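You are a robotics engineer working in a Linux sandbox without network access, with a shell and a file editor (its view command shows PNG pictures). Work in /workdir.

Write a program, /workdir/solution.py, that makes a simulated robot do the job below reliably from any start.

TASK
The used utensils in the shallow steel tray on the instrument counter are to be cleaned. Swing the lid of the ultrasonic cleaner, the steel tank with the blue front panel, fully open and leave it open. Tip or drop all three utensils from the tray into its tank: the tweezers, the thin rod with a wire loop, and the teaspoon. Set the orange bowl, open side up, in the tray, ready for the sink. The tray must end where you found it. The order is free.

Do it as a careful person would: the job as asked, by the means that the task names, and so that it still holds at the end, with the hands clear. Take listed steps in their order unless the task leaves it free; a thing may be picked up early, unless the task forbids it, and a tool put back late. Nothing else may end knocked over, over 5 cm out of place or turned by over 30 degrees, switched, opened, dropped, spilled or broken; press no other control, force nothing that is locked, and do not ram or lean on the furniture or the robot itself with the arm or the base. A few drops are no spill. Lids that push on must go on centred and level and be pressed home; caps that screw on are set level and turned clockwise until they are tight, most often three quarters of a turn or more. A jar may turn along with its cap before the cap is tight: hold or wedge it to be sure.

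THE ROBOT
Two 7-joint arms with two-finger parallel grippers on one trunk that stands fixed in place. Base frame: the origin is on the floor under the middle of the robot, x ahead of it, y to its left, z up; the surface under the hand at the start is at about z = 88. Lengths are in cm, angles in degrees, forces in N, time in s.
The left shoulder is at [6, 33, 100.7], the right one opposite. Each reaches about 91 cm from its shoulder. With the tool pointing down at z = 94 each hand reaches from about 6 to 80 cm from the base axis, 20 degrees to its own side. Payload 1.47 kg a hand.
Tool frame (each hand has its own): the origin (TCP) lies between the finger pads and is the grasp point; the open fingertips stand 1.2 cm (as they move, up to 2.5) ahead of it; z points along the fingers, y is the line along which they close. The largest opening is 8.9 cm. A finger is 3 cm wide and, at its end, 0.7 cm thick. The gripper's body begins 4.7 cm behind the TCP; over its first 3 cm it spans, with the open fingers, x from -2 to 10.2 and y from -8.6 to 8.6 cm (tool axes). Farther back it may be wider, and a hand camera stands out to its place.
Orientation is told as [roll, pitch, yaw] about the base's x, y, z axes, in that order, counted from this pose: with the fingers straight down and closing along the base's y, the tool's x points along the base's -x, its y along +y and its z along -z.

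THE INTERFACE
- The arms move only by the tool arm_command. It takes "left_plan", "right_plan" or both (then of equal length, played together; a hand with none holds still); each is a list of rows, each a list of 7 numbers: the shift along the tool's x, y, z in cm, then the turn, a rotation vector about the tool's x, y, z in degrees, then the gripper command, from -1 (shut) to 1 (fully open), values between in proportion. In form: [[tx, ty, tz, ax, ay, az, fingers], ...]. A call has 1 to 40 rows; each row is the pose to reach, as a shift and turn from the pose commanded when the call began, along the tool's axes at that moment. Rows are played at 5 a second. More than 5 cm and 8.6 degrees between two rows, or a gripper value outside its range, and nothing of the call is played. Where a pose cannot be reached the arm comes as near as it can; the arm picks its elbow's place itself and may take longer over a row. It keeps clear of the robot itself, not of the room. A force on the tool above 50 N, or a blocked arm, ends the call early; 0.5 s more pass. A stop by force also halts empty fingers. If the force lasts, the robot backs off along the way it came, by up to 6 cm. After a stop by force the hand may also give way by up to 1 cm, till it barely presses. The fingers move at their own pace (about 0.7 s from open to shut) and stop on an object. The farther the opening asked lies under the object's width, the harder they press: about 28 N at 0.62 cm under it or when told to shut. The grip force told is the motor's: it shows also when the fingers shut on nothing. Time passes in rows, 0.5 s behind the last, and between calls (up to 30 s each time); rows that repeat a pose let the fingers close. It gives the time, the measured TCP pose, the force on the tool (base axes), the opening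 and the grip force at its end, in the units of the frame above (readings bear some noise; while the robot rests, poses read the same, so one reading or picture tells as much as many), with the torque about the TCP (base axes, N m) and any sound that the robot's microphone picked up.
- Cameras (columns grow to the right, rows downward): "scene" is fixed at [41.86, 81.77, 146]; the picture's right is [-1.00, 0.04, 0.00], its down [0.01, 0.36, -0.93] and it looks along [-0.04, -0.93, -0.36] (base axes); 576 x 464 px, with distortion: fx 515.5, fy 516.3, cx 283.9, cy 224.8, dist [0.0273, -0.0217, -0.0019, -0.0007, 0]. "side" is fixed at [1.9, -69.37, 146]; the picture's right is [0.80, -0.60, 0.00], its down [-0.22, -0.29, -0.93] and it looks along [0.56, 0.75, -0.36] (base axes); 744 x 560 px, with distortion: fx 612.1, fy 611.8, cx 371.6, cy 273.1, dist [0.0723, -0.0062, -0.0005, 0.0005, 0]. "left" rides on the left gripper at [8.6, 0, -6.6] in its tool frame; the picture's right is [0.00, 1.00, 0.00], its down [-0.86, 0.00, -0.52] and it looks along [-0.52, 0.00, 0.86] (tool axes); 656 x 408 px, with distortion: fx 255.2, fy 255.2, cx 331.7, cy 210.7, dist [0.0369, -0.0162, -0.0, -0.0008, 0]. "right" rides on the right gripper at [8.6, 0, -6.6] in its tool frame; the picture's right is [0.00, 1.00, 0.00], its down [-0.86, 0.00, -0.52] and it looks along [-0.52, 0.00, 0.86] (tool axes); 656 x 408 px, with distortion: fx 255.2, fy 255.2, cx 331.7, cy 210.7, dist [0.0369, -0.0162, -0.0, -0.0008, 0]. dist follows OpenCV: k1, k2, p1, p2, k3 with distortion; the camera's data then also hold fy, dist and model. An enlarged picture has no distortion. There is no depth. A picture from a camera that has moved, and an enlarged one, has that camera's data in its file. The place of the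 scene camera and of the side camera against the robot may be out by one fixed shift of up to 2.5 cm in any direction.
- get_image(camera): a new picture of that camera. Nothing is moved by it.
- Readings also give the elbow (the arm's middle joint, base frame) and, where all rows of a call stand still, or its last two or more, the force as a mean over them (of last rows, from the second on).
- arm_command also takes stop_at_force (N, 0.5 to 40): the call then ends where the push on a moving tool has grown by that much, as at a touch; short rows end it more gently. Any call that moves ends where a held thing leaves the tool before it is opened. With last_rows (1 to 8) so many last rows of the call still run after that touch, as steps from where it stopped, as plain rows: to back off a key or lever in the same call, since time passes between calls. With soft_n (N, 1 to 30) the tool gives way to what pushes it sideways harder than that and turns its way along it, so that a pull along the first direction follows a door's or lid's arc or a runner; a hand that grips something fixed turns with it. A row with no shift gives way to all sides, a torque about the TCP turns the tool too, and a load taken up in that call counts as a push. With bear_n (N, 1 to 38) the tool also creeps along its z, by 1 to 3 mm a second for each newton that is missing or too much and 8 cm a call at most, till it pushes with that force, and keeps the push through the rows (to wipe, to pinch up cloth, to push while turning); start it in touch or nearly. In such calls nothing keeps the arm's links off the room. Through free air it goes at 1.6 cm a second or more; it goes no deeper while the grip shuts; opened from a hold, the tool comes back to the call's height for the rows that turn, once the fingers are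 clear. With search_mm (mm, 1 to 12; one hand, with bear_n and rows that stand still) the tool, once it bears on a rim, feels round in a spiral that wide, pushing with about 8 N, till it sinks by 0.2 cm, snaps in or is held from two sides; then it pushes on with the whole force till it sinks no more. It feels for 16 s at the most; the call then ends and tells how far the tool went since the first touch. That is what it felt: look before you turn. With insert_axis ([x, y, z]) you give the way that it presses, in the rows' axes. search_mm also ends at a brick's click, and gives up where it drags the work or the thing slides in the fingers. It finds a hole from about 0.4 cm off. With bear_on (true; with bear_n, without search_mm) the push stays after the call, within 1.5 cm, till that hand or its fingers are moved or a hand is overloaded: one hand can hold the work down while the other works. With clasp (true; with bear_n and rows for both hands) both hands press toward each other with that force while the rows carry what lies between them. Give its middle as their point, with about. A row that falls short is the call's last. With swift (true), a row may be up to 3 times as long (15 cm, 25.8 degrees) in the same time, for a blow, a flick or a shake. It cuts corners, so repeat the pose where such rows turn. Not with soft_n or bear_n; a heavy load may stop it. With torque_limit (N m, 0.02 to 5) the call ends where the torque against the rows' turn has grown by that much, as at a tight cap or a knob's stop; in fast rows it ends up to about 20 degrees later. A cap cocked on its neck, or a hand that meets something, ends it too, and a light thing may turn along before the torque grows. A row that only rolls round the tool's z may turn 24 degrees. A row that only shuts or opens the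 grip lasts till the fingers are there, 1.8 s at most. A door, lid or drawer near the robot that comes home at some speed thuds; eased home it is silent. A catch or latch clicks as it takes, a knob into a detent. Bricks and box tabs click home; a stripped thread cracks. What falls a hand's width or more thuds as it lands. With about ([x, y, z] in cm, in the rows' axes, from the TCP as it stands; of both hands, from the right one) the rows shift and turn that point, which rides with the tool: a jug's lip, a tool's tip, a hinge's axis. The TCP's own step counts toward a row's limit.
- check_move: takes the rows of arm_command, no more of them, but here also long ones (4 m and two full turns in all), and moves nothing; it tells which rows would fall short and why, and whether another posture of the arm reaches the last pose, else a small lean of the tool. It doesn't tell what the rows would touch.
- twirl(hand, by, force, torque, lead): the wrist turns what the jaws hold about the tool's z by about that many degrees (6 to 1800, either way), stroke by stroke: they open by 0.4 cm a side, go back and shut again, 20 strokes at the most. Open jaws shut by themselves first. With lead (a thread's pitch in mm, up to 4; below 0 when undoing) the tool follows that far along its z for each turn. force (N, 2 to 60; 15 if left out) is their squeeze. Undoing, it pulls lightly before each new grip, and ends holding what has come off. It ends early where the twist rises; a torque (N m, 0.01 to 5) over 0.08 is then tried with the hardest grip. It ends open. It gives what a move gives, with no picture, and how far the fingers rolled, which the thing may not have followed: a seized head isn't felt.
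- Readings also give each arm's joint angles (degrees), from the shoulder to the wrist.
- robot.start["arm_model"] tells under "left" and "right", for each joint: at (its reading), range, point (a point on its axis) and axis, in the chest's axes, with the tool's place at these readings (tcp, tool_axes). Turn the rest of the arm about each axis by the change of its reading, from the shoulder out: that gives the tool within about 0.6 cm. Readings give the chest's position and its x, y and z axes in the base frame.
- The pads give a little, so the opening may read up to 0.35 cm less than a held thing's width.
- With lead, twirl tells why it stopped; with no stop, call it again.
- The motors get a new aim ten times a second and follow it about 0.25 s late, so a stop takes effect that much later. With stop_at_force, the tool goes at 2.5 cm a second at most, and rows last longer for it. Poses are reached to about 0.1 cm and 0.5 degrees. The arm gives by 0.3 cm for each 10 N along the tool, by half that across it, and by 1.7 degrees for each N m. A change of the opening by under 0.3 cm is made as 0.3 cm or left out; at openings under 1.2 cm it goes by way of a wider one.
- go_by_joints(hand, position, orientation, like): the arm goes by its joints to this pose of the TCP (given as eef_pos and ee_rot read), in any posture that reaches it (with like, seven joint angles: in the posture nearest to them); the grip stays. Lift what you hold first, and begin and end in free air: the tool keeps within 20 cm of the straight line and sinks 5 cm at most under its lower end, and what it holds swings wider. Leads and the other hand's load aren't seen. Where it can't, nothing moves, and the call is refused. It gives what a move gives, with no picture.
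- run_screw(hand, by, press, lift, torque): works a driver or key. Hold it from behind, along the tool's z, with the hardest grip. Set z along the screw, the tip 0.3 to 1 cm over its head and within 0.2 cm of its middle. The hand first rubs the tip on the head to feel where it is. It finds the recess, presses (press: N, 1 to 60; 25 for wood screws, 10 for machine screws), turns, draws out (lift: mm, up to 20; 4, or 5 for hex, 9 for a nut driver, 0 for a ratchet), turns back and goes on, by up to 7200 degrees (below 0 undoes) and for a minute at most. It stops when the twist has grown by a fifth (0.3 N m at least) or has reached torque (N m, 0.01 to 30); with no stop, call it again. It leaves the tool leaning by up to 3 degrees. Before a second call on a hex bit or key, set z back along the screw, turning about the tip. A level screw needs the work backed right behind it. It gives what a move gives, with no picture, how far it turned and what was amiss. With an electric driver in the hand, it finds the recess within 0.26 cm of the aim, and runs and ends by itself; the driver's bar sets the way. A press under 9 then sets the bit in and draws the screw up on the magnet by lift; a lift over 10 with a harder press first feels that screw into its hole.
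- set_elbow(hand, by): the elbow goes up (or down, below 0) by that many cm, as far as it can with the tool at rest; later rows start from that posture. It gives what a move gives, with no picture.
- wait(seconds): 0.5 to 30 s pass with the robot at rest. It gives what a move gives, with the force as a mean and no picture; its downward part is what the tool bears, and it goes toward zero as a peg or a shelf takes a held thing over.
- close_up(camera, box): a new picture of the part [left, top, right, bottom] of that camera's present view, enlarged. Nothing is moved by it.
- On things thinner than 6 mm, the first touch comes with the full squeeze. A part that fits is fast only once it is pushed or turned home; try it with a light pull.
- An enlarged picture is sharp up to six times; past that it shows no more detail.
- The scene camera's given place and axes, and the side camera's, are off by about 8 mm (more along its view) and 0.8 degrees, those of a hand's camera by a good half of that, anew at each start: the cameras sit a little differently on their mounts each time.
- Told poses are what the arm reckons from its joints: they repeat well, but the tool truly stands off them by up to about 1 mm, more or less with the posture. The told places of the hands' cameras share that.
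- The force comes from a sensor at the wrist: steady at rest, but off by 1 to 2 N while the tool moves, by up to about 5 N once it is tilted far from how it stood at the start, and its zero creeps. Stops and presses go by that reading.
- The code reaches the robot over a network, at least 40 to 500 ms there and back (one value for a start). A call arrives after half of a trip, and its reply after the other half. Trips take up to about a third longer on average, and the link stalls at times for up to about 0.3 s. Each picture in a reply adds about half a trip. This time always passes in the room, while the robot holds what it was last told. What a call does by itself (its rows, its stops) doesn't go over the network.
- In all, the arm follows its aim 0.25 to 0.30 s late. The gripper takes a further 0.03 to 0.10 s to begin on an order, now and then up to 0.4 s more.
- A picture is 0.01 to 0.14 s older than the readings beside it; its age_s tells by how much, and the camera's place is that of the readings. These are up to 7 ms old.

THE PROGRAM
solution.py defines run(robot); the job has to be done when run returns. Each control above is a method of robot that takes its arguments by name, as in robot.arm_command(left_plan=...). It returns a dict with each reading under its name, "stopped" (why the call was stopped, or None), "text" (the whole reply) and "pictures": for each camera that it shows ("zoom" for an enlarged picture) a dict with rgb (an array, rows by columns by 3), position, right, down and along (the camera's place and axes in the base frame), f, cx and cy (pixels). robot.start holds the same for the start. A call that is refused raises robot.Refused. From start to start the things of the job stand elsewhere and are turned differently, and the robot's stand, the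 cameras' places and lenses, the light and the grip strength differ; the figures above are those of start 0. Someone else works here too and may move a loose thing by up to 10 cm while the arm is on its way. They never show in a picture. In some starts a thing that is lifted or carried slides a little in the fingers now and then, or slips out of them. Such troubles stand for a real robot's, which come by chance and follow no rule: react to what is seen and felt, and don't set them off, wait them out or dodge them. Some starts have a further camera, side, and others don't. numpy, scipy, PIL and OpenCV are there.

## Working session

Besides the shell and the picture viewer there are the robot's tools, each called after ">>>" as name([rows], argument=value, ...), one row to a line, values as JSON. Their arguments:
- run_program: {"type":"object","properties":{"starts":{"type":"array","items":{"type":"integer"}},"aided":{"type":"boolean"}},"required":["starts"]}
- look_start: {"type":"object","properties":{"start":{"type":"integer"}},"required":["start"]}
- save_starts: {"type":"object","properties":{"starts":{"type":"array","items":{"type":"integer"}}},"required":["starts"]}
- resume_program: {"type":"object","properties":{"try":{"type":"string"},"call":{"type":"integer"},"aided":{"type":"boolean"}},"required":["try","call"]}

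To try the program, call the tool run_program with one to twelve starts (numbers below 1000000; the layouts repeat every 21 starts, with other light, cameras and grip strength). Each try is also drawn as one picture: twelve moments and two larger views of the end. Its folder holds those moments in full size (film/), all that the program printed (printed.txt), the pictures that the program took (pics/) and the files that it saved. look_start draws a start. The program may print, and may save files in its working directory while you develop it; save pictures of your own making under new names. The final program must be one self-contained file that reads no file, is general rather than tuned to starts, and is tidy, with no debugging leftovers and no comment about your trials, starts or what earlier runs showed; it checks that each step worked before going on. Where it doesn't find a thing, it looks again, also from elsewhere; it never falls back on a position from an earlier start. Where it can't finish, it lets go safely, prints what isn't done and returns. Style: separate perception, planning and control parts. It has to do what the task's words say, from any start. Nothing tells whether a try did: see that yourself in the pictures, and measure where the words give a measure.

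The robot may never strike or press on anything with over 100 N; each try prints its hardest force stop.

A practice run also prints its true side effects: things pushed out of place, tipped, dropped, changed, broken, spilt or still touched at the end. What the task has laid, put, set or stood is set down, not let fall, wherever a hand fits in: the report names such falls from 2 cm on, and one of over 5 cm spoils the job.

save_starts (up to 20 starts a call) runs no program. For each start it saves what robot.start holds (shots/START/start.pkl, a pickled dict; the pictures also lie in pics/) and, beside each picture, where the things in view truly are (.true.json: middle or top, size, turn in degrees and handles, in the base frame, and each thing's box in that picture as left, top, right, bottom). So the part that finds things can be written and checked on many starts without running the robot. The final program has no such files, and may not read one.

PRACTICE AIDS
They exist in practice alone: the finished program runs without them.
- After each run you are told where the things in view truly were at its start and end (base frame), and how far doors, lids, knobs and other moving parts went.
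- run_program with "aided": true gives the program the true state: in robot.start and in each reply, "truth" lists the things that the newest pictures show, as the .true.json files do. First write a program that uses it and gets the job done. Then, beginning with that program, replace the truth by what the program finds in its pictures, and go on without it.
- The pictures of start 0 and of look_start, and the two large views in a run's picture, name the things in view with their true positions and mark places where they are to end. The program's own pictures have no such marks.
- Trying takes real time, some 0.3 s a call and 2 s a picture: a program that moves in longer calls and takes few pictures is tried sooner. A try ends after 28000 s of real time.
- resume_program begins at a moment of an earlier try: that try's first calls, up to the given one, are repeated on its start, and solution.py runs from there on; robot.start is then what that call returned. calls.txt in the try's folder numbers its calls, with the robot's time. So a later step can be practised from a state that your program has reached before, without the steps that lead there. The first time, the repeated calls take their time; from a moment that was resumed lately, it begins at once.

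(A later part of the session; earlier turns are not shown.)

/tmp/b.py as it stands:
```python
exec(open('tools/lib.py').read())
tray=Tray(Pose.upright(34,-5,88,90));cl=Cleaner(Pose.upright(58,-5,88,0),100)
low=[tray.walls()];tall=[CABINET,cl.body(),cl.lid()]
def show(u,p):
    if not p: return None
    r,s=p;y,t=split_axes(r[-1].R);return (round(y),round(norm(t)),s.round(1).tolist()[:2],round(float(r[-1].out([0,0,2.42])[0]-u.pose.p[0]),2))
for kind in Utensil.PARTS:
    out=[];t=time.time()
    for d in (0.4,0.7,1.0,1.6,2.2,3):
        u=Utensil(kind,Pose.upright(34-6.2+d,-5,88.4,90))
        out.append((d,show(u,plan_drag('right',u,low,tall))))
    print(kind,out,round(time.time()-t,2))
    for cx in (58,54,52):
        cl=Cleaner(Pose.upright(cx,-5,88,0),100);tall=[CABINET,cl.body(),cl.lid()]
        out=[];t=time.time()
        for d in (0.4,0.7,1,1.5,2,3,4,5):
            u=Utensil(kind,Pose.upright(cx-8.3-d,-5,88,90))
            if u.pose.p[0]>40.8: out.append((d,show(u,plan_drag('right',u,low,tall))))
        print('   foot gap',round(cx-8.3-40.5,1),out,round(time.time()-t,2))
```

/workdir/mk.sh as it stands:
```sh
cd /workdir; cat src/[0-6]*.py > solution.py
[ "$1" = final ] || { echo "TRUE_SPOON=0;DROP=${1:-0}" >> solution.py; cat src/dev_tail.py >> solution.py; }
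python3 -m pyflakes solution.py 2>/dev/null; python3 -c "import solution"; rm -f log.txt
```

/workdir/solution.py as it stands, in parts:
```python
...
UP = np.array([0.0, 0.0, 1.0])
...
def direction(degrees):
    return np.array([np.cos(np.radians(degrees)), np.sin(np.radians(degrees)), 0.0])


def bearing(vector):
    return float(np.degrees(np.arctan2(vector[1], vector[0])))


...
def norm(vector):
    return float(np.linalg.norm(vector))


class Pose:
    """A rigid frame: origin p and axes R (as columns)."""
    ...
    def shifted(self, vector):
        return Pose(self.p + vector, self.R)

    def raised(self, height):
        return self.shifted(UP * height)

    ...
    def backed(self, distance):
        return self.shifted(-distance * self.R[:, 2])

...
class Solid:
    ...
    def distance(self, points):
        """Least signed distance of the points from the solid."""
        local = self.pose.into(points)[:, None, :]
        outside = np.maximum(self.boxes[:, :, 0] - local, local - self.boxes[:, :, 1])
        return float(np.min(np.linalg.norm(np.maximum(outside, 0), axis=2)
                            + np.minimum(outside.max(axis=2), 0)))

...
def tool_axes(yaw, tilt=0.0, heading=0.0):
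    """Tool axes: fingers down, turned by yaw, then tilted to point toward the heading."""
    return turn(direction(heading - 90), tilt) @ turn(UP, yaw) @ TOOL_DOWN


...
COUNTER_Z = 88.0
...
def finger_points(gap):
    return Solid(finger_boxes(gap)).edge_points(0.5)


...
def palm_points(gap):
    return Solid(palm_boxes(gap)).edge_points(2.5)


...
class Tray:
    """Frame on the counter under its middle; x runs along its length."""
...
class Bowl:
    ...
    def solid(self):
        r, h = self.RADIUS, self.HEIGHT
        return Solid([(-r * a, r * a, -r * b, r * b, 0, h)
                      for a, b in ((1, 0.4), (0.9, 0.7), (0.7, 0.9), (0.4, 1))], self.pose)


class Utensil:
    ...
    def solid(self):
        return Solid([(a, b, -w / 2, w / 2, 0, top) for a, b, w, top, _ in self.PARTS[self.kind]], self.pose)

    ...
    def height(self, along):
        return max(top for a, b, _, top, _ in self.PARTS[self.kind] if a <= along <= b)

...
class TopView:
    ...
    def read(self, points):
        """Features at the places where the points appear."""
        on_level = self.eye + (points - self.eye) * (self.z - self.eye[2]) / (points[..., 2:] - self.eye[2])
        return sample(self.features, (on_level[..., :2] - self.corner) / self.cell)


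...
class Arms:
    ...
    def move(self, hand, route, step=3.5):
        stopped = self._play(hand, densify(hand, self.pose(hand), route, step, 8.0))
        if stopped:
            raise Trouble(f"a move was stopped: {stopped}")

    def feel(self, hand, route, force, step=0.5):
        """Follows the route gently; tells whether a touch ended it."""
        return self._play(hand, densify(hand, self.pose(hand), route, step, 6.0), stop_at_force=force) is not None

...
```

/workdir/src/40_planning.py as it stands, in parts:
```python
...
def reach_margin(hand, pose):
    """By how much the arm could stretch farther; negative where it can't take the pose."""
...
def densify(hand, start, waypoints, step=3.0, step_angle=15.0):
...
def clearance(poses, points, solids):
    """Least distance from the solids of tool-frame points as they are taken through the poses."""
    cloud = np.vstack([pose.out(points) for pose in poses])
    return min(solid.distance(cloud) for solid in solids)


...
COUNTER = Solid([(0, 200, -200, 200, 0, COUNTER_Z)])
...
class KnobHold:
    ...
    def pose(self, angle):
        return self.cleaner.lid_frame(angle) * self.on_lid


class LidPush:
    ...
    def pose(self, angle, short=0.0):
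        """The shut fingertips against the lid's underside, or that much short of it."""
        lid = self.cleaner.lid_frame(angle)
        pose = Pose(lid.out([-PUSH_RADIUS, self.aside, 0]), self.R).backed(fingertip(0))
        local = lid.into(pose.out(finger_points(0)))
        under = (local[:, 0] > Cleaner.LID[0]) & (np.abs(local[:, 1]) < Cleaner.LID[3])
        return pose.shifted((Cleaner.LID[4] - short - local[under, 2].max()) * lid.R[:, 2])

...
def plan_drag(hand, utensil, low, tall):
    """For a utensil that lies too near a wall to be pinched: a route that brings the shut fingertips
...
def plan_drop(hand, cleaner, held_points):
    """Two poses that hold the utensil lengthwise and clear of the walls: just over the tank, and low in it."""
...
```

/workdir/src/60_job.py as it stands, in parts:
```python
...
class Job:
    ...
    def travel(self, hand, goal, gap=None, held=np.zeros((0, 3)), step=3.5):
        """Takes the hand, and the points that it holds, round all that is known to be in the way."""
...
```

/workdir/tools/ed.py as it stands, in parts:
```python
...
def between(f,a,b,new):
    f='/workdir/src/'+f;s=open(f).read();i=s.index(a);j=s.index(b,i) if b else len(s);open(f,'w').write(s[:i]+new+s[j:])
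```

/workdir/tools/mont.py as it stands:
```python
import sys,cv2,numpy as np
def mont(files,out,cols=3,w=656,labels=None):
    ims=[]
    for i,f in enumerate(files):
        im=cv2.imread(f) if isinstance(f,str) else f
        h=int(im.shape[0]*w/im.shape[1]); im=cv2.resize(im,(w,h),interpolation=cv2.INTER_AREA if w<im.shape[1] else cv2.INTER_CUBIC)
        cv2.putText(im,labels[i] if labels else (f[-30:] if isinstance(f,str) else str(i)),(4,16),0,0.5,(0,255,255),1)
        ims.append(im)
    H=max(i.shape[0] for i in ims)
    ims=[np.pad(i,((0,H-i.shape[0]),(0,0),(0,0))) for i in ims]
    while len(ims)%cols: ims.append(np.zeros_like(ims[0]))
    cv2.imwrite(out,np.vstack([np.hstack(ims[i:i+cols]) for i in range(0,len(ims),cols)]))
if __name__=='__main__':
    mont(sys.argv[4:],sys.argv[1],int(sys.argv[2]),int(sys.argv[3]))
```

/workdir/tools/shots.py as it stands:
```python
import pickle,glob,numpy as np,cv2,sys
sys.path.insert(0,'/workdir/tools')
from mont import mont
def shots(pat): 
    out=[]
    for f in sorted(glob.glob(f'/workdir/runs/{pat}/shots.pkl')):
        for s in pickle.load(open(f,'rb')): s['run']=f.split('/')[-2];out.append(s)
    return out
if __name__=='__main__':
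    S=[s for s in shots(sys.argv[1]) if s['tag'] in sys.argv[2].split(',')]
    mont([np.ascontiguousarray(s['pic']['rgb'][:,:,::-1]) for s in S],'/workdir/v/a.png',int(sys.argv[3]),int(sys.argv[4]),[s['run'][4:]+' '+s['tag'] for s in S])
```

```bash
cd /workdir; for r in 019_start67 020_start64 021_start74; do echo == $r; grep -n -E "PLAN|SAY|SEE find_utensils \[\(|follow|truth (used ex|teas)" runs/$r/log.txt | cut -c1-220 | head -32; done
```

```text
== 019_start67
4:      truth used extractor [44.5, -9.3, 88.3] 76.0 180 None
5:      truth teaspoon [53.5, -7.9, 98.1] 78.0 18 None
25:SEE find_utensils [('rod', [44.29, -9.47, 88.0], 75.8)] [1.55]
26:PLAN drag ('rod', [44.29, -9.47, 88.0], 75.8) (array([43.38685202, -9.24553562, 91.26600475]), (-103.69999999999999, array([ -8.7630114 , -35.94731744,   0.        ])), array([ -3.78941034, -15.54478592,   0.        ]
32:      truth used extractor [44.2, -10.6, 88.3] 76.0 180 None
49:SEE find_utensils [('rod', [44.57, -8.19, 88.0], 74.8)] [1.]
50:PLAN drag ('rod', [44.57, -8.19, 88.0], 74.8) (array([43.66638558, -7.97217312, 91.26600475]), (-103.69999999999999, array([ -8.7630114 , -35.94731744,   0.        ])), array([ -4.73676292, -19.4309824 ,   0.        ]
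56:      truth used extractor [44.0, -11.3, 88.3] 76.0 180 None
78:SEE find_utensils [('rod', [43.78, -11.37, 88.0], 75.6)] [1.58]
79:PLAN drag ('rod', [43.78, -11.37, 88.0], 75.6) (array([ 42.87252481, -11.14676992,  91.26600475]), (-103.69999999999999, array([ -8.7630114 , -35.94731744,   0.        ])), array([ -3.78941034, -15.54478592,   0.     
106:SEE find_utensils [('rod', [43.76, -11.71, 88.0], 76.1)] [1.45]
107:PLAN drag ('rod', [43.76, -11.71, 88.0], 76.1) (array([ 42.71116223, -11.45874543,  91.26600475]), (-103.69999999999999, array([ -8.7630114 , -35.94731744,   0.        ])), array([ -3.78941034, -15.54478592,   0.    
112:      truth used extractor [44.0, -11.6, 88.3] 76.0 180 None
114:      truth used extractor [44.0, -11.9, 88.3] 77.0 180 None
136:SEE find_utensils [('rod', [43.81, -11.89, 88.0], 77.0)] [1.35]
137:PLAN drag ('rod', [43.81, -11.89, 88.0], 77.0) (array([ 42.76151531, -11.63664191,  91.26600475]), (-103.69999999999999, array([ -8.7630114 , -35.94731744,   0.        ])), array([ -3.78941034, -15.54478592,   0.    
143:      truth used extractor [44.0, -12.3, 88.3] 78.0 180 None
165:SEE find_utensils [('rod', [43.74, -12.41, 88.0], 77.1)] [1.18]
166:PLAN drag ('rod', [43.74, -12.41, 88.0], 77.1) (array([ 42.68640928, -12.14904856,  91.26600475]), (-103.69999999999999, array([ -8.7630114 , -35.94731744,   0.        ])), array([ -3.78941034, -15.54478592,   0.    
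172:      truth used extractor [44.0, -12.5, 88.3] 78.0 180 None
194:SEE find_utensils [('rod', [44.25, -10.31, 88.0], 75.3)] [1.06]
195:PLAN drag ('rod', [44.25, -10.31, 88.0], 75.3) (array([ 43.05772267, -10.01724932,  91.26600475]), (-103.69999999999999, array([ -8.7630114 , -35.94731744,   0.        ])), array([ -3.78941034, -15.54478592,   0.    
239:SEE find_utensils [('rod', [50.09, -2.58, 106.0], 66.6)] [1.12]
243:SEE follow_utensil None 0.46
244:SAY A step failed: the rod isn't where it was.
290:SEE find_utensils [('tweezers', [55.91, -7.58, 97.5], -113.1), ('teaspoon', [53.48, -7.89, 97.5], 75.3)] [1.5  1.15 1.26]
291:SAY A step failed: a utensil is nowhere to be seen.
336:SEE find_utensils [('tweezers', [55.89, -7.66, 97.5], -113.1), ('teaspoon', [53.41, -7.91, 97.5], 76.3)] [1.53 1.16 1.27]
337:SAY A step failed: a utensil is nowhere to be seen.
351:SAY Not done: the rod isn't known to be in the tank.
== 020_start64
4:      truth used extractor [61.0, -8.4, 97.7] 84.0 0 None
5:      truth teaspoon [52.0, -8.4, 88.7] 91.0 13 None
25:SEE find_utensils [('teaspoon', [51.76, -8.13, 88.0], 90.8)] [1.4]
26:PLAN drag ('teaspoon', [51.76, -8.13, 88.0], 90.8) (array([51.42770397, -8.09302083, 92.06600475]), (-96.10000000000004, array([ -3.93177064, -36.79050393,   0.        ])), array([ -2.12528143, -19.88675888,   0.     
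32:      truth teaspoon [51.8, -8.5, 88.7] 90.0 13 None
54:SEE find_utensils [('teaspoon', [51.67, -8.24, 88.0], 90.9)] [1.45]
55:PLAN drag ('teaspoon', [51.67, -8.24, 88.0], 90.9) (array([51.1695874 , -8.18384815, 91.92031529]), (-96.10000000000004, array([ -4.78188321, -44.74520749,   0.        ])), array([ -2.12528143, -19.88675888,   0.     
82:SEE find_utensils [('teaspoon', [51.64, -8.23, 88.0], 91.0)] [1.44]
83:PLAN drag ('teaspoon', [51.64, -8.23, 88.0], 91.0) (array([51.14030823, -8.17456523, 91.92031529]), (-96.10000000000004, array([ -4.78188321, -44.74520749,   0.        ])), array([ -2.12528143, -19.88675888,   0.     
110:SEE find_utensils [('teaspoon', [51.65, -8.37, 88.0], 90.5)] [1.43]
111:PLAN drag ('teaspoon', [51.65, -8.37, 88.0], 90.5) (array([51.15058176, -8.31625873, 91.92031529]), (-96.10000000000004, array([ -4.78188321, -44.74520749,   0.        ])), array([ -2.12528143, -19.88675888,   0.    
139:SEE find_utensils [('teaspoon', [51.62, -8.26, 88.0], 90.7)] [1.4]
140:PLAN drag ('teaspoon', [51.62, -8.26, 88.0], 90.7) (array([51.11920016, -8.20798049, 91.92031529]), (-96.10000000000004, array([ -4.78188321, -44.74520749,   0.        ])), array([ -2.12528143, -19.88675888,   0.    
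167:SEE find_utensils [('teaspoon', [51.66, -8.24, 88.0], 91.0)] [1.45]
168:PLAN drag ('teaspoon', [51.66, -8.24, 88.0], 91.0) (array([51.16394068, -8.18957132, 91.92031529]), (-96.10000000000004, array([ -4.78188321, -44.74520749,   0.        ])), array([ -2.12528143, -19.88675888,   0.    
195:SEE find_utensils [('teaspoon', [51.66, -8.32, 88.0], 90.6)] [1.44]
196:PLAN drag ('teaspoon', [51.66, -8.32, 88.0], 90.6) (array([51.16267625, -8.26377866, 91.92031529]), (-96.10000000000004, array([ -4.78188321, -44.74520749,   0.        ])), array([ -2.12528143, -19.88675888,   0.    
223:SEE find_utensils [('teaspoon', [51.63, -8.28, 88.0], 90.9)] [1.46]
224:PLAN drag ('teaspoon', [51.63, -8.28, 88.0], 90.9) (array([51.13299723, -8.22463302, 91.92031529]), (-96.10000000000004, array([ -4.78188321, -44.74520749,   0.        ])), array([ -2.12528143, -19.88675888,   0.    
252:SEE find_utensils [('teaspoon', [51.62, -8.32, 88.0], 91.0)] [1.44]
253:SAY A step failed: no utensil can be reached.
273:SEE find_utensils [('teaspoon', [51.61, 1.03, 88.0], -90.6)] [1.42]
274:SAY A step failed: no utensil can be reached.
294:SEE find_utensils [('teaspoon', [52.43, -8.48, 88.0], 100.1)] [1.43]
295:SAY A step failed: no utensil can be reached.
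315:SEE find_utensils [('teaspoon', [52.46, 0.93, 88.0], -99.9)] [1.42]
316:SAY A step failed: no utensil can be reached.
336:SEE find_utensils [('teaspoon', [50.52, -8.07, 88.0], 75.4)] [1.44]
340:SEE follow_utensil ('teaspoon', [51.72, -8.34, 88.0], 90.7) 1.21
347:SAY A step failed: a finger came down on something beside the teaspoon.
383:SEE find_utensils [('teaspoon', [50.6, -8.14, 88.0], 79.5)] [1.39]
384:SAY A step failed: no utensil can be reached.
== 021_start74
4:      truth used extractor [52.0, -16.2, 88.3] 75.0 180 None
5:      truth teaspoon [62.4, -16.9, 97.9] 74.0 173 None
25:SEE find_utensils [('rod', [52.21, -16.08, 88.0], 76.4)] [1.58]
26:PLAN drag ('rod', [52.21, -16.08, 88.0], 76.4) (array([ 51.88666698, -16.00769312,  91.26600475]), (-102.20000000000002, array([ -7.81901747, -36.16438809,   0.        ])), array([ -4.22649593, -19.54831789,   0.     
46:SEE find_utensils [('rod', [52.16, -16.01, 88.0], 75.2)] [1.58]
47:PLAN drag ('rod', [52.16, -16.01, 88.0], 75.2) (array([ 51.83282941, -15.93919396,  91.26600475]), (-102.20000000000002, array([ -7.81901747, -36.16438809,   0.        ])), array([ -4.22649593, -19.54831789,   0.     
69:SEE find_utensils [('rod', [52.22, -16.42, 88.0], 74.8)] [1.29]
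70:PLAN drag ('rod', [52.22, -16.42, 88.0], 74.8) (array([ 51.75421334, -16.31687796,  91.26600475]), (-102.20000000000002, array([ -7.81901747, -36.16438809,   0.        ])), array([ -4.22649593, -19.54831789,   0.     
92:SEE find_utensils [('rod', [52.27, -16.44, 88.0], 75.0)] [1.25]
93:PLAN drag ('rod', [52.27, -16.44, 88.0], 75.0) (array([ 51.79470755, -16.33994522,  91.26600475]), (-102.20000000000002, array([ -7.81901747, -36.16438809,   0.        ])), array([ -4.22649593, -19.54831789,   0.     
99:      truth used extractor [52.1, -16.6, 88.3] 76.0 180 None
116:SEE find_utensils [('rod', [52.25, -16.74, 88.0], 74.8)] [1.29]
117:PLAN drag ('rod', [52.25, -16.74, 88.0], 74.8) (array([ 51.78020835, -16.63906633,  91.26600475]), (-102.20000000000002, array([ -7.81901747, -36.16438809,   0.        ])), array([ -4.22649593, -19.54831789,   0.    
123:      truth used extractor [52.1, -17.5, 88.3] 76.0 180 None
140:SEE find_utensils [('rod', [52.29, -17.38, 88.0], 74.9)] [1.36]
141:PLAN drag ('rod', [52.29, -17.38, 88.0], 74.9) (array([ 51.52708348, -17.21228193,  91.26600475]), (-102.20000000000002, array([ -7.81901747, -36.16438809,   0.        ])), array([ -4.22649593, -19.54831789,   0.    
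146:      truth used extractor [51.9, -17.4, 88.3] 77.0 180 None
164:SEE find_utensils [('rod', [52.04, -17.75, 88.0], 77.1)] [1.33]
165:PLAN drag ('rod', [52.04, -17.75, 88.0], 77.1) (array([ 51.56661888, -17.64987846,  91.26600475]), (-102.20000000000002, array([ -7.81901747, -36.16438809,   0.        ])), array([ -3.38119674, -15.63865431,   0.    
185:SEE find_utensils [('rod', [51.98, -17.47, 88.0], 78.3)] [1.57]
186:PLAN drag ('rod', [51.98, -17.47, 88.0], 78.3) (array([ 51.50467312, -17.36362752,  91.26600475]), (-102.20000000000002, array([ -7.81901747, -36.16438809,   0.        ])), array([ -4.22649593, -19.54831789,   0.    
191:      truth used extractor [51.8, -17.6, 88.3] 78.0 180 None
193:      truth used extractor [51.8, -17.8, 88.3] 78.0 180 None
210:SEE find_utensils [('rod', [52.03, -17.89, 88.0], 77.2)] [1.33]
211:SAY A step failed: no utensil can be reached.
233:SEE find_utensils [('rod', [58.59, -14.41, 106.0], 99.6)] [1.25]
237:SEE follow_utensil None 0.11
238:SAY A step failed: the rod isn't where it was.
266:SEE find_utensils [('rod', [58.37, -9.04, 106.0], 102.9)] [1.28]
270:SEE follow_utensil None 0.46
271:SAY A step failed: the rod isn't where it was.
314:SEE find_utensils [('rod', [55.8, -17.63, 106.0], 96.0)] [1.15]
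```

```bash
cd /workdir; sed -n '27,36p;80,86p' runs/019_start67/log.txt | cut -c1-175; echo; sed -n '27,36p;56,62p' runs/020_start64/log.txt | cut -c1-175; echo; sed -n '27,33p;94,102p' runs/021_start74/log.txt | cut -c1-175; python3 tools/shots.py '02[01]*' search_counter/clear_utensil 3 500 >/dev/null 2>&1; ls runs/021_start74/film | head -20
```

```text
  #11 307.5 r 2 [40.13, -5.9, 119.9] [0, 31, -142] F [-0.1, 0.5, 0.5] g 0.0 q [68, -32, -20, 118, -17, 62, 13] 
  #12 309.6 r 7 [39.13, -8.27, 96.05] [37, 0, -104] F [-0.4, 0.2, 1.3] g 0.0 q [64, -20, -12, 146, -52, 50, 8] 
  #13 313.3 r 15 [43.34, -9.25, 91.37] [37, 0, -104] F [-1.6, 0.3, 1.4] g 0.0 q [59, -11, -16, 145, -60, 39, 12] 
  #14 315.3 r 10 [43.35, -9.25, 90.81] [37, 0, -104] F [-0.5, 0.0, 1.5] g 0.0 q [59, -10, -16, 145, -61, 38, 13] stopped in row 7 (right hand): the force on the tool changed b
  #15 322.3 r 32 [39.57, -24.75, 90.75] [37, 0, -104] F [-0.5, 0.6, 1.2] g 0.0 q [44, -40, -26, 168, -72, 38, -1] 
      truth used extractor [44.2, -10.6, 88.3] 76.0 180 None
  #16 324.3 r 7 [36.58, -24.03, 96.25] [37, 0, -104] F [-0.7, 0.1, 0.9] g 0.0 q [48, -56, -18, 168, -56, 53, -11] 
  #17 327.4 r 8 [34.22, 0.55, 106.1] [0, 0, -90] F [0.2, 0.1, 0.7] g 0.0 q [74, -9, -22, 110, -3, 78, -37] 
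  #18 329.8 r 2 [34.2, 0.67, 106.1] [0, 0, -90] F [-0.1, 0.0, 0.4] g 8.88 q [74, -8, -22, 110, -3, 78, -38] 
  #19 close_up right [235, 38, 431, 266]
  #44 417.9 r 2 [40.25, -5.84, 119.9] [0, 31, -142] F [0.0, 0.1, 1.1] g 0.0 q [85, -36, -31, 117, -29, 66, 22] 
  #45 419.9 r 7 [38.67, -10.13, 96.04] [37, 0, -104] F [-0.6, 0.3, 1.1] g 0.0 q [81, -27, -29, 148, -60, 57, 12] 
  #46 423.6 r 15 [42.89, -11.2, 91.24] [37, 0, -103] F [-1.1, 0.3, 1.1] g 0.0 q [77, -16, -36, 147, -66, 43, 14] 
  #47 425.5 r 10 [42.89, -11.2, 90.8] [37, 0, -104] F [-0.6, -0.1, 1.5] g 0.0 q [77, -16, -36, 148, -67, 42, 15] stopped in row 7 (right hand): the force on the tool changed b
  #48 432.6 r 32 [39.03, -26.69, 90.79] [37, 0, -104] F [-0.7, 0.4, 1.7] g 0.0 q [55, -51, -39, 170, -80, 49, -2] 
  #49 434.6 r 7 [36.07, -26.01, 96.3] [37, 0, -104] F [-0.5, 0.2, 1.3] g 0.0 q [57, -65, -26, 169, -63, 63, -10] 
  #50 437.4 r 9 [34.07, 0.74, 106.02] [0, 0, -90] F [-0.3, 0.4, 0.8] g 0.0 q [90, -10, -37, 110, -6, 78, -35] 

  #11 315.1 r 2 [46.85, -8.85, 119.93] [0, 31, -150] F [1.7, 0.9, -2.0] g 0.0 q [87, -32, -39, 111, -31, 65, 22] 
  #12 317.5 r 8 [47.04, -7.67, 96.87] [37, 0, -96] F [1.5, 0.3, -2.0] g 0.0 q [87, -16, -46, 137, -61, 43, -1] 
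  #13 321.1 r 15 [51.43, -8.1, 92.1] [37, 0, -96] F [1.1, 0.5, -2.0] g 0.0 q [85, 0, -52, 134, -57, 26, -3] 
  #14 323.9 r 18 [51.49, -8.05, 91.21] [37, 0, -96] F [1.7, 0.2, -1.7] g 0.0 q [84, 2, -52, 135, -58, 25, -2] stopped in row 11 (right hand): the force on the tool changed by 
  #15 332.6 r 40 [49.23, -27.88, 91.25] [37, 0, -96] F [1.3, 0.8, -2.2] g 0.0 q [62, -29, -58, 152, -84, 27, -11] 
      truth teaspoon [51.8, -8.5, 88.7] 90.0 13 None
  #16 334.6 r 7 [46.19, -27.65, 96.73] [37, 0, -96] F [1.2, 0.3, -1.9] g 0.0 q [57, -45, -45, 156, -72, 42, -22] 
  #17 337.7 r 8 [38.99, -4.39, 105.94] [0, 0, -92] F [-0.2, 0.6, 0.1] g 0.0 q [92, -13, -46, 111, -9, 78, -40] 
  #18 340.1 r 2 [38.96, -4.29, 105.89] [0, 0, -92] F [0.1, 0.3, -0.1] g 8.88 q [92, -13, -46, 111, -9, 78, -40] 
  #19 close_up right [238, 41, 432, 266]
  #29 389.2 r 2 [46.83, -8.82, 119.87] [0, 31, -150] F [1.7, 0.8, -1.9] g 0.0 q [86, -31, -39, 112, -30, 64, 21] 
  #30 391.5 r 8 [46.15, -7.75, 96.18] [45, 0, -96] F [2.2, 0.1, -2.4] g 0.0 q [81, -16, -37, 142, -74, 43, 12] 
  #31 395.1 r 15 [51.17, -8.11, 91.92] [45, 0, -96] F [1.5, 0.5, -2.6] g 0.0 q [77, -1, -43, 136, -77, 28, 16] 
  #32 397.2 r 18 [51.2, -8.09, 91.43] [45, 0, -96] F [1.7, 0.1, -2.0] g 0.0 q [77, 0, -43, 136, -78, 28, 17] stopped in row 8 (right hand): the force on the tool changed by as
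  #33 405.9 r 40 [49.04, -27.97, 91.4] [45, 0, -96] F [1.8, 0.7, -2.1] g 0.0 q [56, -26, -53, 154, -104, 24, 8] 
  #34 407.9 r 7 [45.47, -27.66, 96.44] [45, 0, -96] F [1.8, 0.5, -2.6] g 0.0 q [48, -44, -40, 161, -85, 35, -11] 
  #35 410.3 r 8 [38.88, -4.33, 105.93] [0, 0, -91] F [-0.1, 0.4, -0.5] g 0.0 q [84, -11, -39, 111, -7, 78, -42] 

  #11 334.4 r 2 [47.05, -14.74, 119.88] [0, 31, -156] F [0.5, -0.1, 0.6] g 0.0 q [48, -28, -17, 116, -14, 60, 10] 
  #12 336.7 r 8 [47.5, -14.98, 96.07] [37, 0, -102] F [0.9, 0.0, 0.4] g 0.0 q [43, -17, -13, 145, -54, 35, -7] 
  #13 340.8 r 16 [51.88, -16.07, 91.27] [37, 0, -102] F [0.1, 0.4, 0.1] g 0.0 q [39, -5, -16, 141, -62, 25, -1] stopped in row 16 (right hand): the force on the tool changed b
  #14 342.7 r 7 [48.87, -15.38, 96.67] [37, 0, -102] F [0.5, -0.3, 0.0] g 0.0 q [42, -16, -13, 143, -53, 34, -9] 
  #15 344.4 r 5 [39.16, -9.38, 106.05] [0, 0, -90] F [0.0, -0.4, 0.3] g 0.0 q [56, -15, -18, 116, -5, 78, -50] 
  #16 346.0 r 2 [39.14, -9.37, 106.07] [0, 0, -90] F [-0.1, -0.4, 0.7] g 8.88 q [56, -15, -18, 116, -5, 78, -50] 
  #17 close_up right [217, 38, 416, 268]
  #54 494.1 r 2 [44.92, -36.07, 119.84] [0, 31, 176] F [0.5, 0.2, 0.6] g 0.0 q [38, -44, -25, 123, -29, 69, 23] 
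  #55 497.0 r 11 [47.45, -15.31, 96.02] [37, 0, -102] F [0.3, 0.2, 0.6] g 0.0 q [54, -18, -22, 145, -58, 38, -4] 
  #56 500.6 r 15 [51.8, -16.39, 91.27] [37, 0, -102] F [0.8, 0.2, 0.5] g 0.0 q [50, -5, -26, 141, -63, 26, -1] 
  #57 502.7 r 10 [51.81, -16.34, 90.69] [37, 0, -102] F [0.4, 0.2, 1.0] g 0.0 q [50, -4, -26, 141, -64, 25, 0] stopped in row 8 (right hand): the force on the tool changed by 
  #58 511.3 r 40 [47.69, -35.89, 90.62] [37, 0, -102] F [0.4, 0.3, 0.7] g 0.0 q [32, -23, -44, 156, -80, 14, -18] 
      truth used extractor [52.1, -16.6, 88.3] 76.0 180 None
  #59 513.3 r 7 [44.66, -35.26, 96.12] [37, 0, -102] F [0.9, 0.3, 0.5] g 0.0 q [32, -43, -37, 161, -64, 32, -33] 
  #60 516.0 r 9 [39.14, -9.42, 106.02] [0, 0, -90] F [0.5, 0.0, 1.1] g 0.0 q [66, -16, -27, 116, -7, 78, -48] 
  #61 517.6 r 2 [39.18, -9.47, 106.0] [0, 0, -90] F [0.3, 0.3, 1.0] g 8.88 q [66, -16, -27, 116, -7, 78, -48] 
00_0s.png
01_35s.png
02_74s.png
03_114s.png
04_163s.png
05_235s.png
06_385s.png
07_546s.png
08_712s.png
09_838s.png
10_986s.png
11_1116s.png
```

View /workdir/runs/021_start74/film.png

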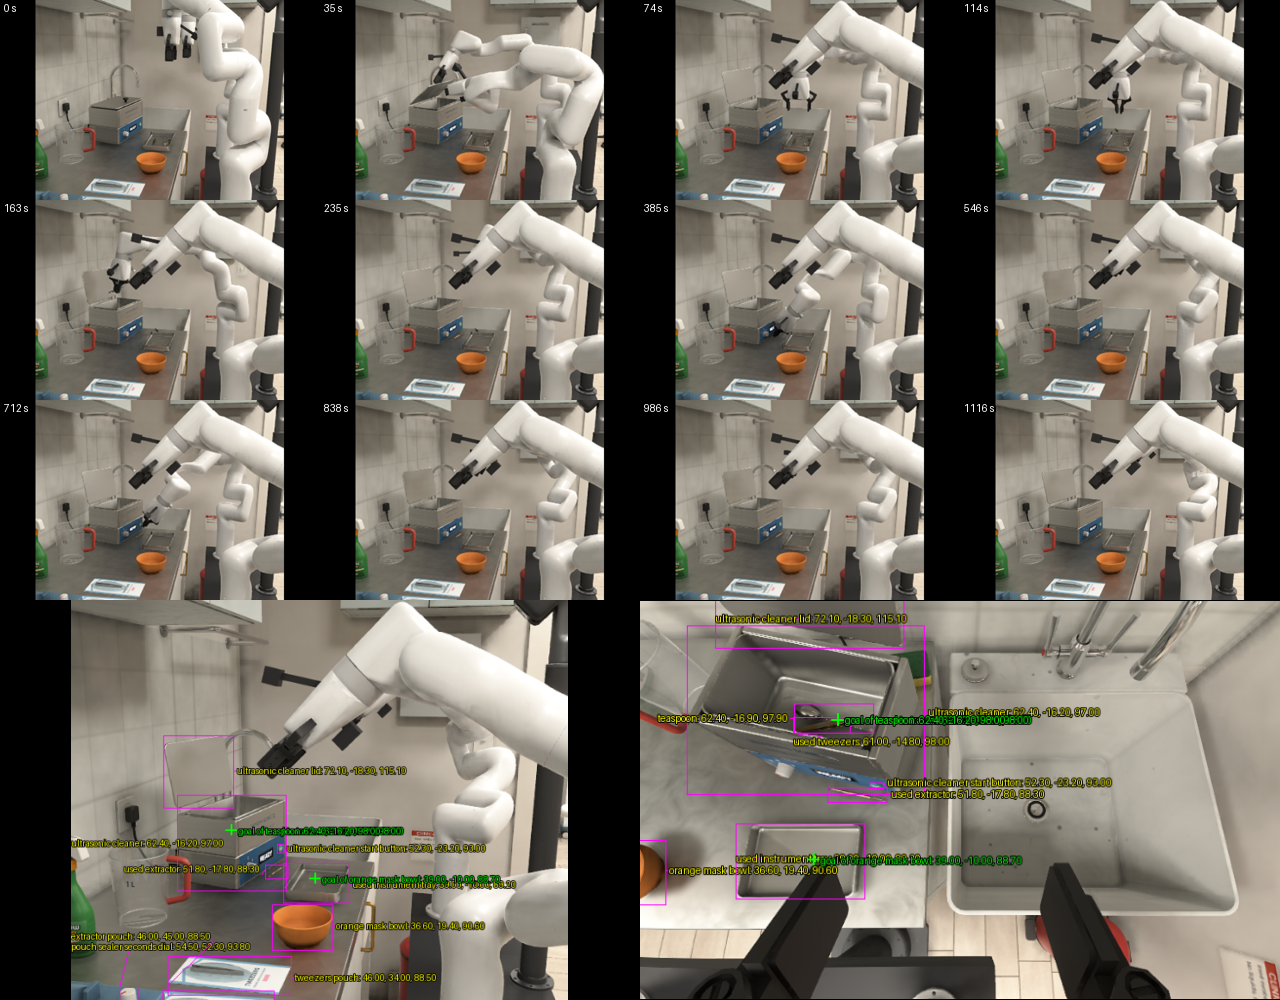

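```bash
cd /workdir; cat > /tmp/e.py <<'E'
exec(open('tools/ed.py').read())
between('40_planning.py','def plan_drag(','def plan_drop(','''def plan_drag(hand, utensil, low, tall):
    """For a utensil that lies too near a wall to be pinched: a route that sets an edge of the shut
    fingertips on or behind it, and the stroke that draws it away. None without such a wall or route."""
    place, top = utensil.pose.p, utensil.height(0.0)
    lacks = {solid: need - solid.distance([place + UP]) for solids, need in ((low, 2.3), (tall, 6.3)) for solid in solids}
    wall = max(lacks, key=lacks.get)
    if lacks[wall] < 0 or place[2] > COUNTER_Z + Tray.HEIGHT:
        return None
    away = max((direction(wall.pose.yaw + angle) for angle in (0, 90, 180, 270)),
               key=lambda way: wall.distance([place + UP + 0.1 * way]))
    for short, lean, yaw in product(np.arange(-0.9, 0.4, 0.15), (0, 25, 37, 45), (0, 180, 90, 270)):
        R = tool_axes(bearing(away) + yaw, lean, bearing(-away))
        claw = min(finger_points(0) @ R.T, key=lambda point: point @ (UP + 0.05 * away))
        hover = Pose(place + (short - claw @ away) * away + (top + 0.3 - claw[2]) * UP, R)
        route = [hover.shifted(0.5 * away).backed(6), hover.shifted(0.5 * away), hover]
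        poses = densify(hand, route[0], route[1:] + [hover.raised(-0.5)], 1.0)
        if (clearance(poses, finger_points(0), low + tall) > 0.1
                and clearance(poses, palm_points(0), low + tall + [COUNTER]) > 0.2
                and reach_margin(hand, hover) > 1.5):
            return route + [hover.shifted(-0.2 * away)], min(lacks[wall] + 1.5, 3.5) * away
    return None


''')
between('60_job.py','        arms, (route, shift) = self.arms, plan','    def aim_pinch','''        arms, (route, stroke) = self.arms, plan
        self.drags += 1
        self.travel(hand, route[0], 0)
        arms.feel(hand, route[1:], 3)
        if norm(arms.pose(hand).p - route[-1].p) < 0.8:
            on_top = arms.feel(hand, [arms.pose(hand).raised(-0.15 - utensil.height(0.0))], 2, 0.1)
            pressing = arms.pose(hand).raised(-0.15 * on_top)
            arms.feel(hand, [pressing, pressing.shifted(stroke)], 14, 0.3)
            arms.move(hand, [arms.pose(hand).raised(1.5)], 1.2)
        self.slipped_at = utensil.pose.p + stroke
        arms.move(hand, [arms.pose(hand).backed(5)], 1.2)
        return True

''')
E
python3 /tmp/e.py; python3 /tmp/b.py; sed -i 's/^if SKIP_BOWL: Job.set_bowl.*/if SKIP_BOWL: Job.set_bowl=lambda s:setattr(s,"bowl_set",True)\n_ag=Job.agenda\nJob.agenda=lambda s:[(a,b and s.drags<5,min(c,3)) for a,b,c in _ag(s)]/' tools/mkres.py; sh mk.sh 0; python3 tools/mkres.py 017_start67:136 017_start64:136 017_start74:143 >/dev/null; tail -5 solution.py
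```

```text
tweezers [(0.4, (0, 0, [3.4, -0.0], 1.2)), (0.7, (0, 0, [3.1, -0.0], 0.9)), (1.0, (0, 0, [2.8, -0.0], 0.6)), (1.6, (0, 0, [2.2, -0.0], 0.45)), (2.2, (0, 0, [1.6, -0.0], 0.45)), (3, None)] 0.77
   foot gap 9.2 [(0.4, None), (0.7, None), (1, (-90, 37, [-3.5, 0.0], 0.48)), (1.5, (-90, 37, [-3.5, 0.0], 0.93)), (2, (-90, 37, [-3.5, 0.0], 1.38)), (3, (-90, 37, [-3.5, 0.0], 1.68)), (4, (0, 25, [-3.5, 0.0], 2.5)), (5, (0, 25, [-2.8, 0.0], 2.5))] 3.11
   foot gap 5.2 [(0.4, None), (0.7, None), (1, (-90, 45, [-3.5, 0.0], 0.56)), (1.5, (-90, 45, [-3.5, 0.0], 1.01)), (2, (-90, 45, [-3.5, 0.0], 1.46)), (3, (-90, 37, [-3.5, 0.0], 1.68)), (4, (0, 25, [-3.5, 0.0], 2.5))] 2.85
   foot gap 3.2 [(0.4, None), (0.7, None), (1, None), (1.5, None), (2, None)] 3.3
rod [(0.4, (0, 0, [3.4, -0.0], 1.2)), (0.7, (0, 0, [3.1, -0.0], 0.9)), (1.0, (0, 0, [2.8, -0.0], 0.6)), (1.6, (0, 0, [2.2, -0.0], 0.45)), (2.2, (0, 0, [1.6, -0.0], 0.45)), (3, None)] 0.56
   foot gap 9.2 [(0.4, None), (0.7, None), (1, (-90, 37, [-3.5, 0.0], 0.48)), (1.5, (-90, 37, [-3.5, 0.0], 0.93)), (2, (-90, 37, [-3.5, 0.0], 1.38)), (3, (-90, 37, [-3.5, 0.0], 1.68)), (4, (0, 25, [-3.5, 0.0], 2.5)), (5, (0, 25, [-2.8, 0.0], 2.5))] 3.17
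   foot gap 5.2 [(0.4, None), (0.7, None), (1, (-90, 45, [-3.5, 0.0], 0.56)), (1.5, (-90, 45, [-3.5, 0.0], 1.01)), (2, (-90, 45, [-3.5, 0.0], 1.46)), (3, (-90, 37, [-3.5, 0.0], 1.68)), (4, (0, 25, [-3.5, 0.0], 2.5))] 2.32
   foot gap 3.2 [(0.4, None), (0.7, None), (1, None), (1.5, None), (2, None)] 2.71
teaspoon [(0.4, (0, 0, [3.4, -0.0], 1.2)), (0.7, (0, 0, [3.1, -0.0], 0.9)), (1.0, (0, 0, [2.8, -0.0], 0.6)), (1.6, (0, 0, [2.2, -0.0], 0.45)), (2.2, (0, 0, [1.6, -0.0], 0.45)), (3, None)] 0.87
   foot gap 9.2 [(0.4, None), (0.7, None), (1, (-90, 45, [-3.5, 0.0], 0.56)), (1.5, (-90, 45, [-3.5, 0.0], 1.01)), (2, (-90, 45, [-3.5, 0.0], 1.46)), (3, (-90, 37, [-3.5, 0.0], 1.68)), (4, (0, 25, [-3.5, 0.0], 2.5)), (5, (0, 25, [-2.8, 0.0], 2.5))] 3.62
   foot gap 5.2 [(0.4, None), (0.7, None), (1, (-90, 45, [-3.5, 0.0], 0.56)), (1.5, (-90, 45, [-3.5, 0.0], 1.01)), (2, (-90, 45, [-3.5, 0.0], 1.46)), (3, (-90, 37, [-3.5, 0.0], 1.68)), (4, (0, 25, [-3.5, 0.0], 2.5))] 4.02
   foot gap 3.2 [(0.4, None), (0.7, None), (1, None), (1.5, None), (2, None)] 3.95
    s.in_tank=[k for k,c in st['z'].items() if c[2]>96 and s.cleaner.holds(c)]
Job.__init__=_i
if 1: Job.set_bowl=lambda s:setattr(s,"bowl_set",True)
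_ag=Job.agenda
Job.agenda=lambda s:[(a,b and s.drags<5,min(c,3)) for a,b,c in _ag(s)]
```

>>> resume_program(try="017_start67", call=136, aided=true)

```text
start 67: the program ran to its end; ended at 475 s after 62 calls; force stops 0; side effects: used tweezers was dropped, not set down; teaspoon was dropped, not set down; picture: runs/022_start67/film.png
truly, at the start (base frame, cm): ultrasonic cleaner lid middle [54.3, -7.5, 106.5], turned to -0.0 degrees (shut 0.0, open 100.0); used tweezers middle [36.5, 0.0, 88.8], turned 93.0 degrees; ultrasonic cleaner middle [54.4, -7.5, 97.0], turned -103.0 degrees; used extractor middle [31.5, 0.0, 88.7], turned 93.0 degrees; teaspoon middle [29.5, 0.0, 89.1], turned 90.0 degrees; orange mask bowl middle [40.2, 22.2, 90.6], turned 53.0 degrees; used instrument tray middle [34.0, 0.0, 89.2], turned 90.0 degrees; ultrasonic cleaner start button middle [44.1, -14.3, 93.0], slid to -0.0 (shut 0.0, open 0.2)
truly, at the end (base frame, cm): ultrasonic cleaner lid middle [64.1, -9.8, 115.1], turned to 100.0 degrees (shut 0.0, open 100.0); used tweezers middle [56.0, -7.5, 97.9], turned 67.0 degrees; ultrasonic cleaner middle [54.4, -7.5, 97.0], turned -103.0 degrees; used extractor middle [44.5, -9.3, 88.3], turned 76.0 degrees; teaspoon middle [53.5, -7.9, 98.1], turned 78.0 degrees; orange mask bowl middle [40.2, 22.2, 90.6], turned 53.0 degrees; used instrument tray middle [34.0, 0.0, 89.2], turned 90.0 degrees; tweezers pouch middle [41.0, 44.0, 88.5], turned -90.0 degrees; tap spout middle [70.7, -54.0, 113.0], turned to 0.0 degrees (shut 0.0, open 60.0); ultrasonic cleaner start button middle [44.1, -14.3, 93.0], slid to -0.0 (shut 0.0, open 0.2); extractor pouch middle [41.0, 55.0, 88.5], turned -86.0 degrees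; pouch sealer seconds dial middle [49.5, 62.3, 93.8], turned to 0.0 degrees (shut 0.0, open 120.0); measuring jug middle [64.6, 25.6, 95.5], turned -170.0 degrees; disinfectant spray trigger middle [76.1, 42.0, 106.0], turned to -0.0 degrees (shut 0.0, open 20.0)
truly, parts that move: ultrasonic cleaner lid turns from 0 (shut) to 100 (open) degrees: -0 at the start, -0 to 100 on the way, 100 at the end; ultrasonic cleaner start button slides from 0 (shut) to 2 (open) mm: -0 at the start, -0 to -0 on the way, -0 at the end; ultrasonic cleaner minutes dial turns from 0 (shut) to 120 (open) degrees: 0 at the start, 0 to 0 on the way, 0 at the end; tap spout turns from 0 (shut) to 60 (open) degrees: 0 at the start, 0 to 0 on the way, 0 at the end; pouch sealer seconds dial turns from 0 (shut) to 120 (open) degrees: 0 at the start, 0 to 0 on the way, 0 at the end; disinfectant spray trigger turns from 0 (shut) to 20 (open) degrees: -0 at the start, -0 to -0 on the way, -0 at the end; instrument counter tray door turns from 0 (shut) to 100 (open) degrees: 0 at the start, 0 to 0 on the way, 0 at the end
A step failed: no utensil can be reached.
A step failed: the rod isn't where it was.
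A step failed: a utensil is nowhere to be seen.
Not done: the rod isn't known to be in the tank.
```

>>> resume_program(try="017_start64", call=136, aided=true)

```text
start 64: the program ran to its end; ended at 387 s after 47 calls; force stops 0; side effects: used extractor was dropped, not set down; teaspoon was dropped, not set down; picture: runs/023_start64/film.png
truly, at the start (base frame, cm): ultrasonic cleaner lid middle [61.7, -8.7, 106.5], turned to -0.0 degrees (shut 0.0, open 100.0); used tweezers middle [41.5, -5.0, 88.8], turned 93.0 degrees; ultrasonic cleaner middle [61.8, -8.7, 97.0], turned -97.0 degrees; used extractor middle [36.5, -5.0, 88.7], turned 93.0 degrees; teaspoon middle [34.5, -5.0, 89.1], turned 90.0 degrees; orange mask bowl middle [35.1, 15.5, 90.6], turned 46.0 degrees; used instrument tray middle [39.0, -5.0, 89.2], turned 90.0 degrees; ultrasonic cleaner minutes dial middle [53.4, 0.3, 93.0], turned to 0.0 degrees (shut 0.0, open 120.0)
truly, at the end (base frame, cm): ultrasonic cleaner lid middle [71.7, -9.8, 115.1], turned to 100.0 degrees (shut 0.0, open 100.0); used tweezers middle [60.0, -7.3, 97.9], turned 88.0 degrees; ultrasonic cleaner middle [61.8, -8.7, 97.0], turned -97.0 degrees; used extractor middle [61.0, -8.3, 97.7], turned 84.0 degrees; teaspoon middle [62.7, -8.5, 98.1], turned 89.0 degrees; orange mask bowl middle [35.1, 15.5, 90.6], turned 46.0 degrees; used instrument tray middle [38.4, -5.0, 89.2], turned 88.0 degrees; tweezers pouch middle [46.0, 39.0, 88.5], turned -90.0 degrees; extractor pouch middle [46.0, 50.0, 88.5], turned -86.0 degrees; pouch sealer seconds dial middle [54.5, 57.3, 93.8], turned to 0.0 degrees (shut 0.0, open 120.0); ultrasonic cleaner start button middle [52.4, -16.7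, 93.0], slid to -0.0 (shut 0.0, open 0.2)
truly, parts that move: ultrasonic cleaner lid turns from 0 (shut) to 100 (open) degrees: -0 at the start, -0 to 100 on the way, 100 at the end; ultrasonic cleaner minutes dial turns from 0 (shut) to 120 (open) degrees: 0 at the start, 0 to 0 on the way, 0 at the end; ultrasonic cleaner start button slides from 0 (shut) to 2 (open) mm: -0 at the start, -0 to -0 on the way, -0 at the end; pouch sealer seconds dial turns from 0 (shut) to 120 (open) degrees: 0 at the start, 0 to 0 on the way, 0 at the end; disinfectant spray trigger turns from 0 (shut) to 20 (open) degrees: -0 at the start, -0 to -0 on the way, -0 at the end; instrument counter tray door turns from 0 (shut) to 100 (open) degrees: 0 at the start, 0 to 0 on the way, 0 at the end
Done.
```

>>> resume_program(try="017_start74", call=143, aided=true)

```text
start 74: the program ran to its end; ended at 462 s after 63 calls; force stops 0; side effects: none; picture: runs/024_start74/film.png
truly, at the start (base frame, cm): ultrasonic cleaner lid middle [62.3, -16.1, 106.5], turned to -0.0 degrees (shut 0.0, open 100.0); used tweezers middle [41.5, -10.0, 88.8], turned 93.0 degrees; ultrasonic cleaner middle [62.4, -16.2, 97.0], turned -102.0 degrees; used extractor middle [36.5, -10.0, 88.7], turned 93.0 degrees; teaspoon middle [34.5, -10.0, 89.1], turned 90.0 degrees; orange mask bowl middle [36.6, 19.4, 90.6], turned 106.0 degrees; used instrument tray middle [39.0, -10.0, 89.2], turned 90.0 degrees
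truly, at the end (base frame, cm): ultrasonic cleaner lid middle [72.1, -18.3, 115.1], turned to 100.0 degrees (shut 0.0, open 100.0); used tweezers middle [61.0, -14.8, 98.0], turned -80.0 degrees; ultrasonic cleaner middle [62.4, -16.2, 97.0], turned -102.0 degrees; used extractor middle [62.0, -19.4, 99.1], turned 98.0 degrees; teaspoon middle [62.4, -16.9, 97.9], turned 74.0 degrees; orange mask bowl middle [36.6, 19.4, 90.6], turned 106.0 degrees; used instrument tray middle [38.7, -9.8, 89.2], turned 89.0 degrees; tweezers pouch middle [46.0, 34.0, 88.5], turned -90.0 degrees; pouch sealer seconds dial middle [54.5, 52.3, 93.8], turned to 0.0 degrees (shut 0.0, open 120.0); ultrasonic cleaner start button middle [52.3, -23.2, 93.0], slid to -0.0 (shut 0.0, open 0.2); extractor pouch middle [46.0, 45.0, 88.5], turned -86.0 degrees
truly, parts that move: ultrasonic cleaner lid turns from 0 (shut) to 100 (open) degrees: -0 at the start, -0 to 100 on the way, 100 at the end; ultrasonic cleaner minutes dial turns from 0 (shut) to 120 (open) degrees: 0 at the start, 0 to 0 on the way, 0 at the end; ultrasonic cleaner start button slides from 0 (shut) to 2 (open) mm: -0 at the start, -0 to -0 on the way, -0 at the end; pouch sealer seconds dial turns from 0 (shut) to 120 (open) degrees: 0 at the start, 0 to 0 on the way, 0 at the end
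Done.
```

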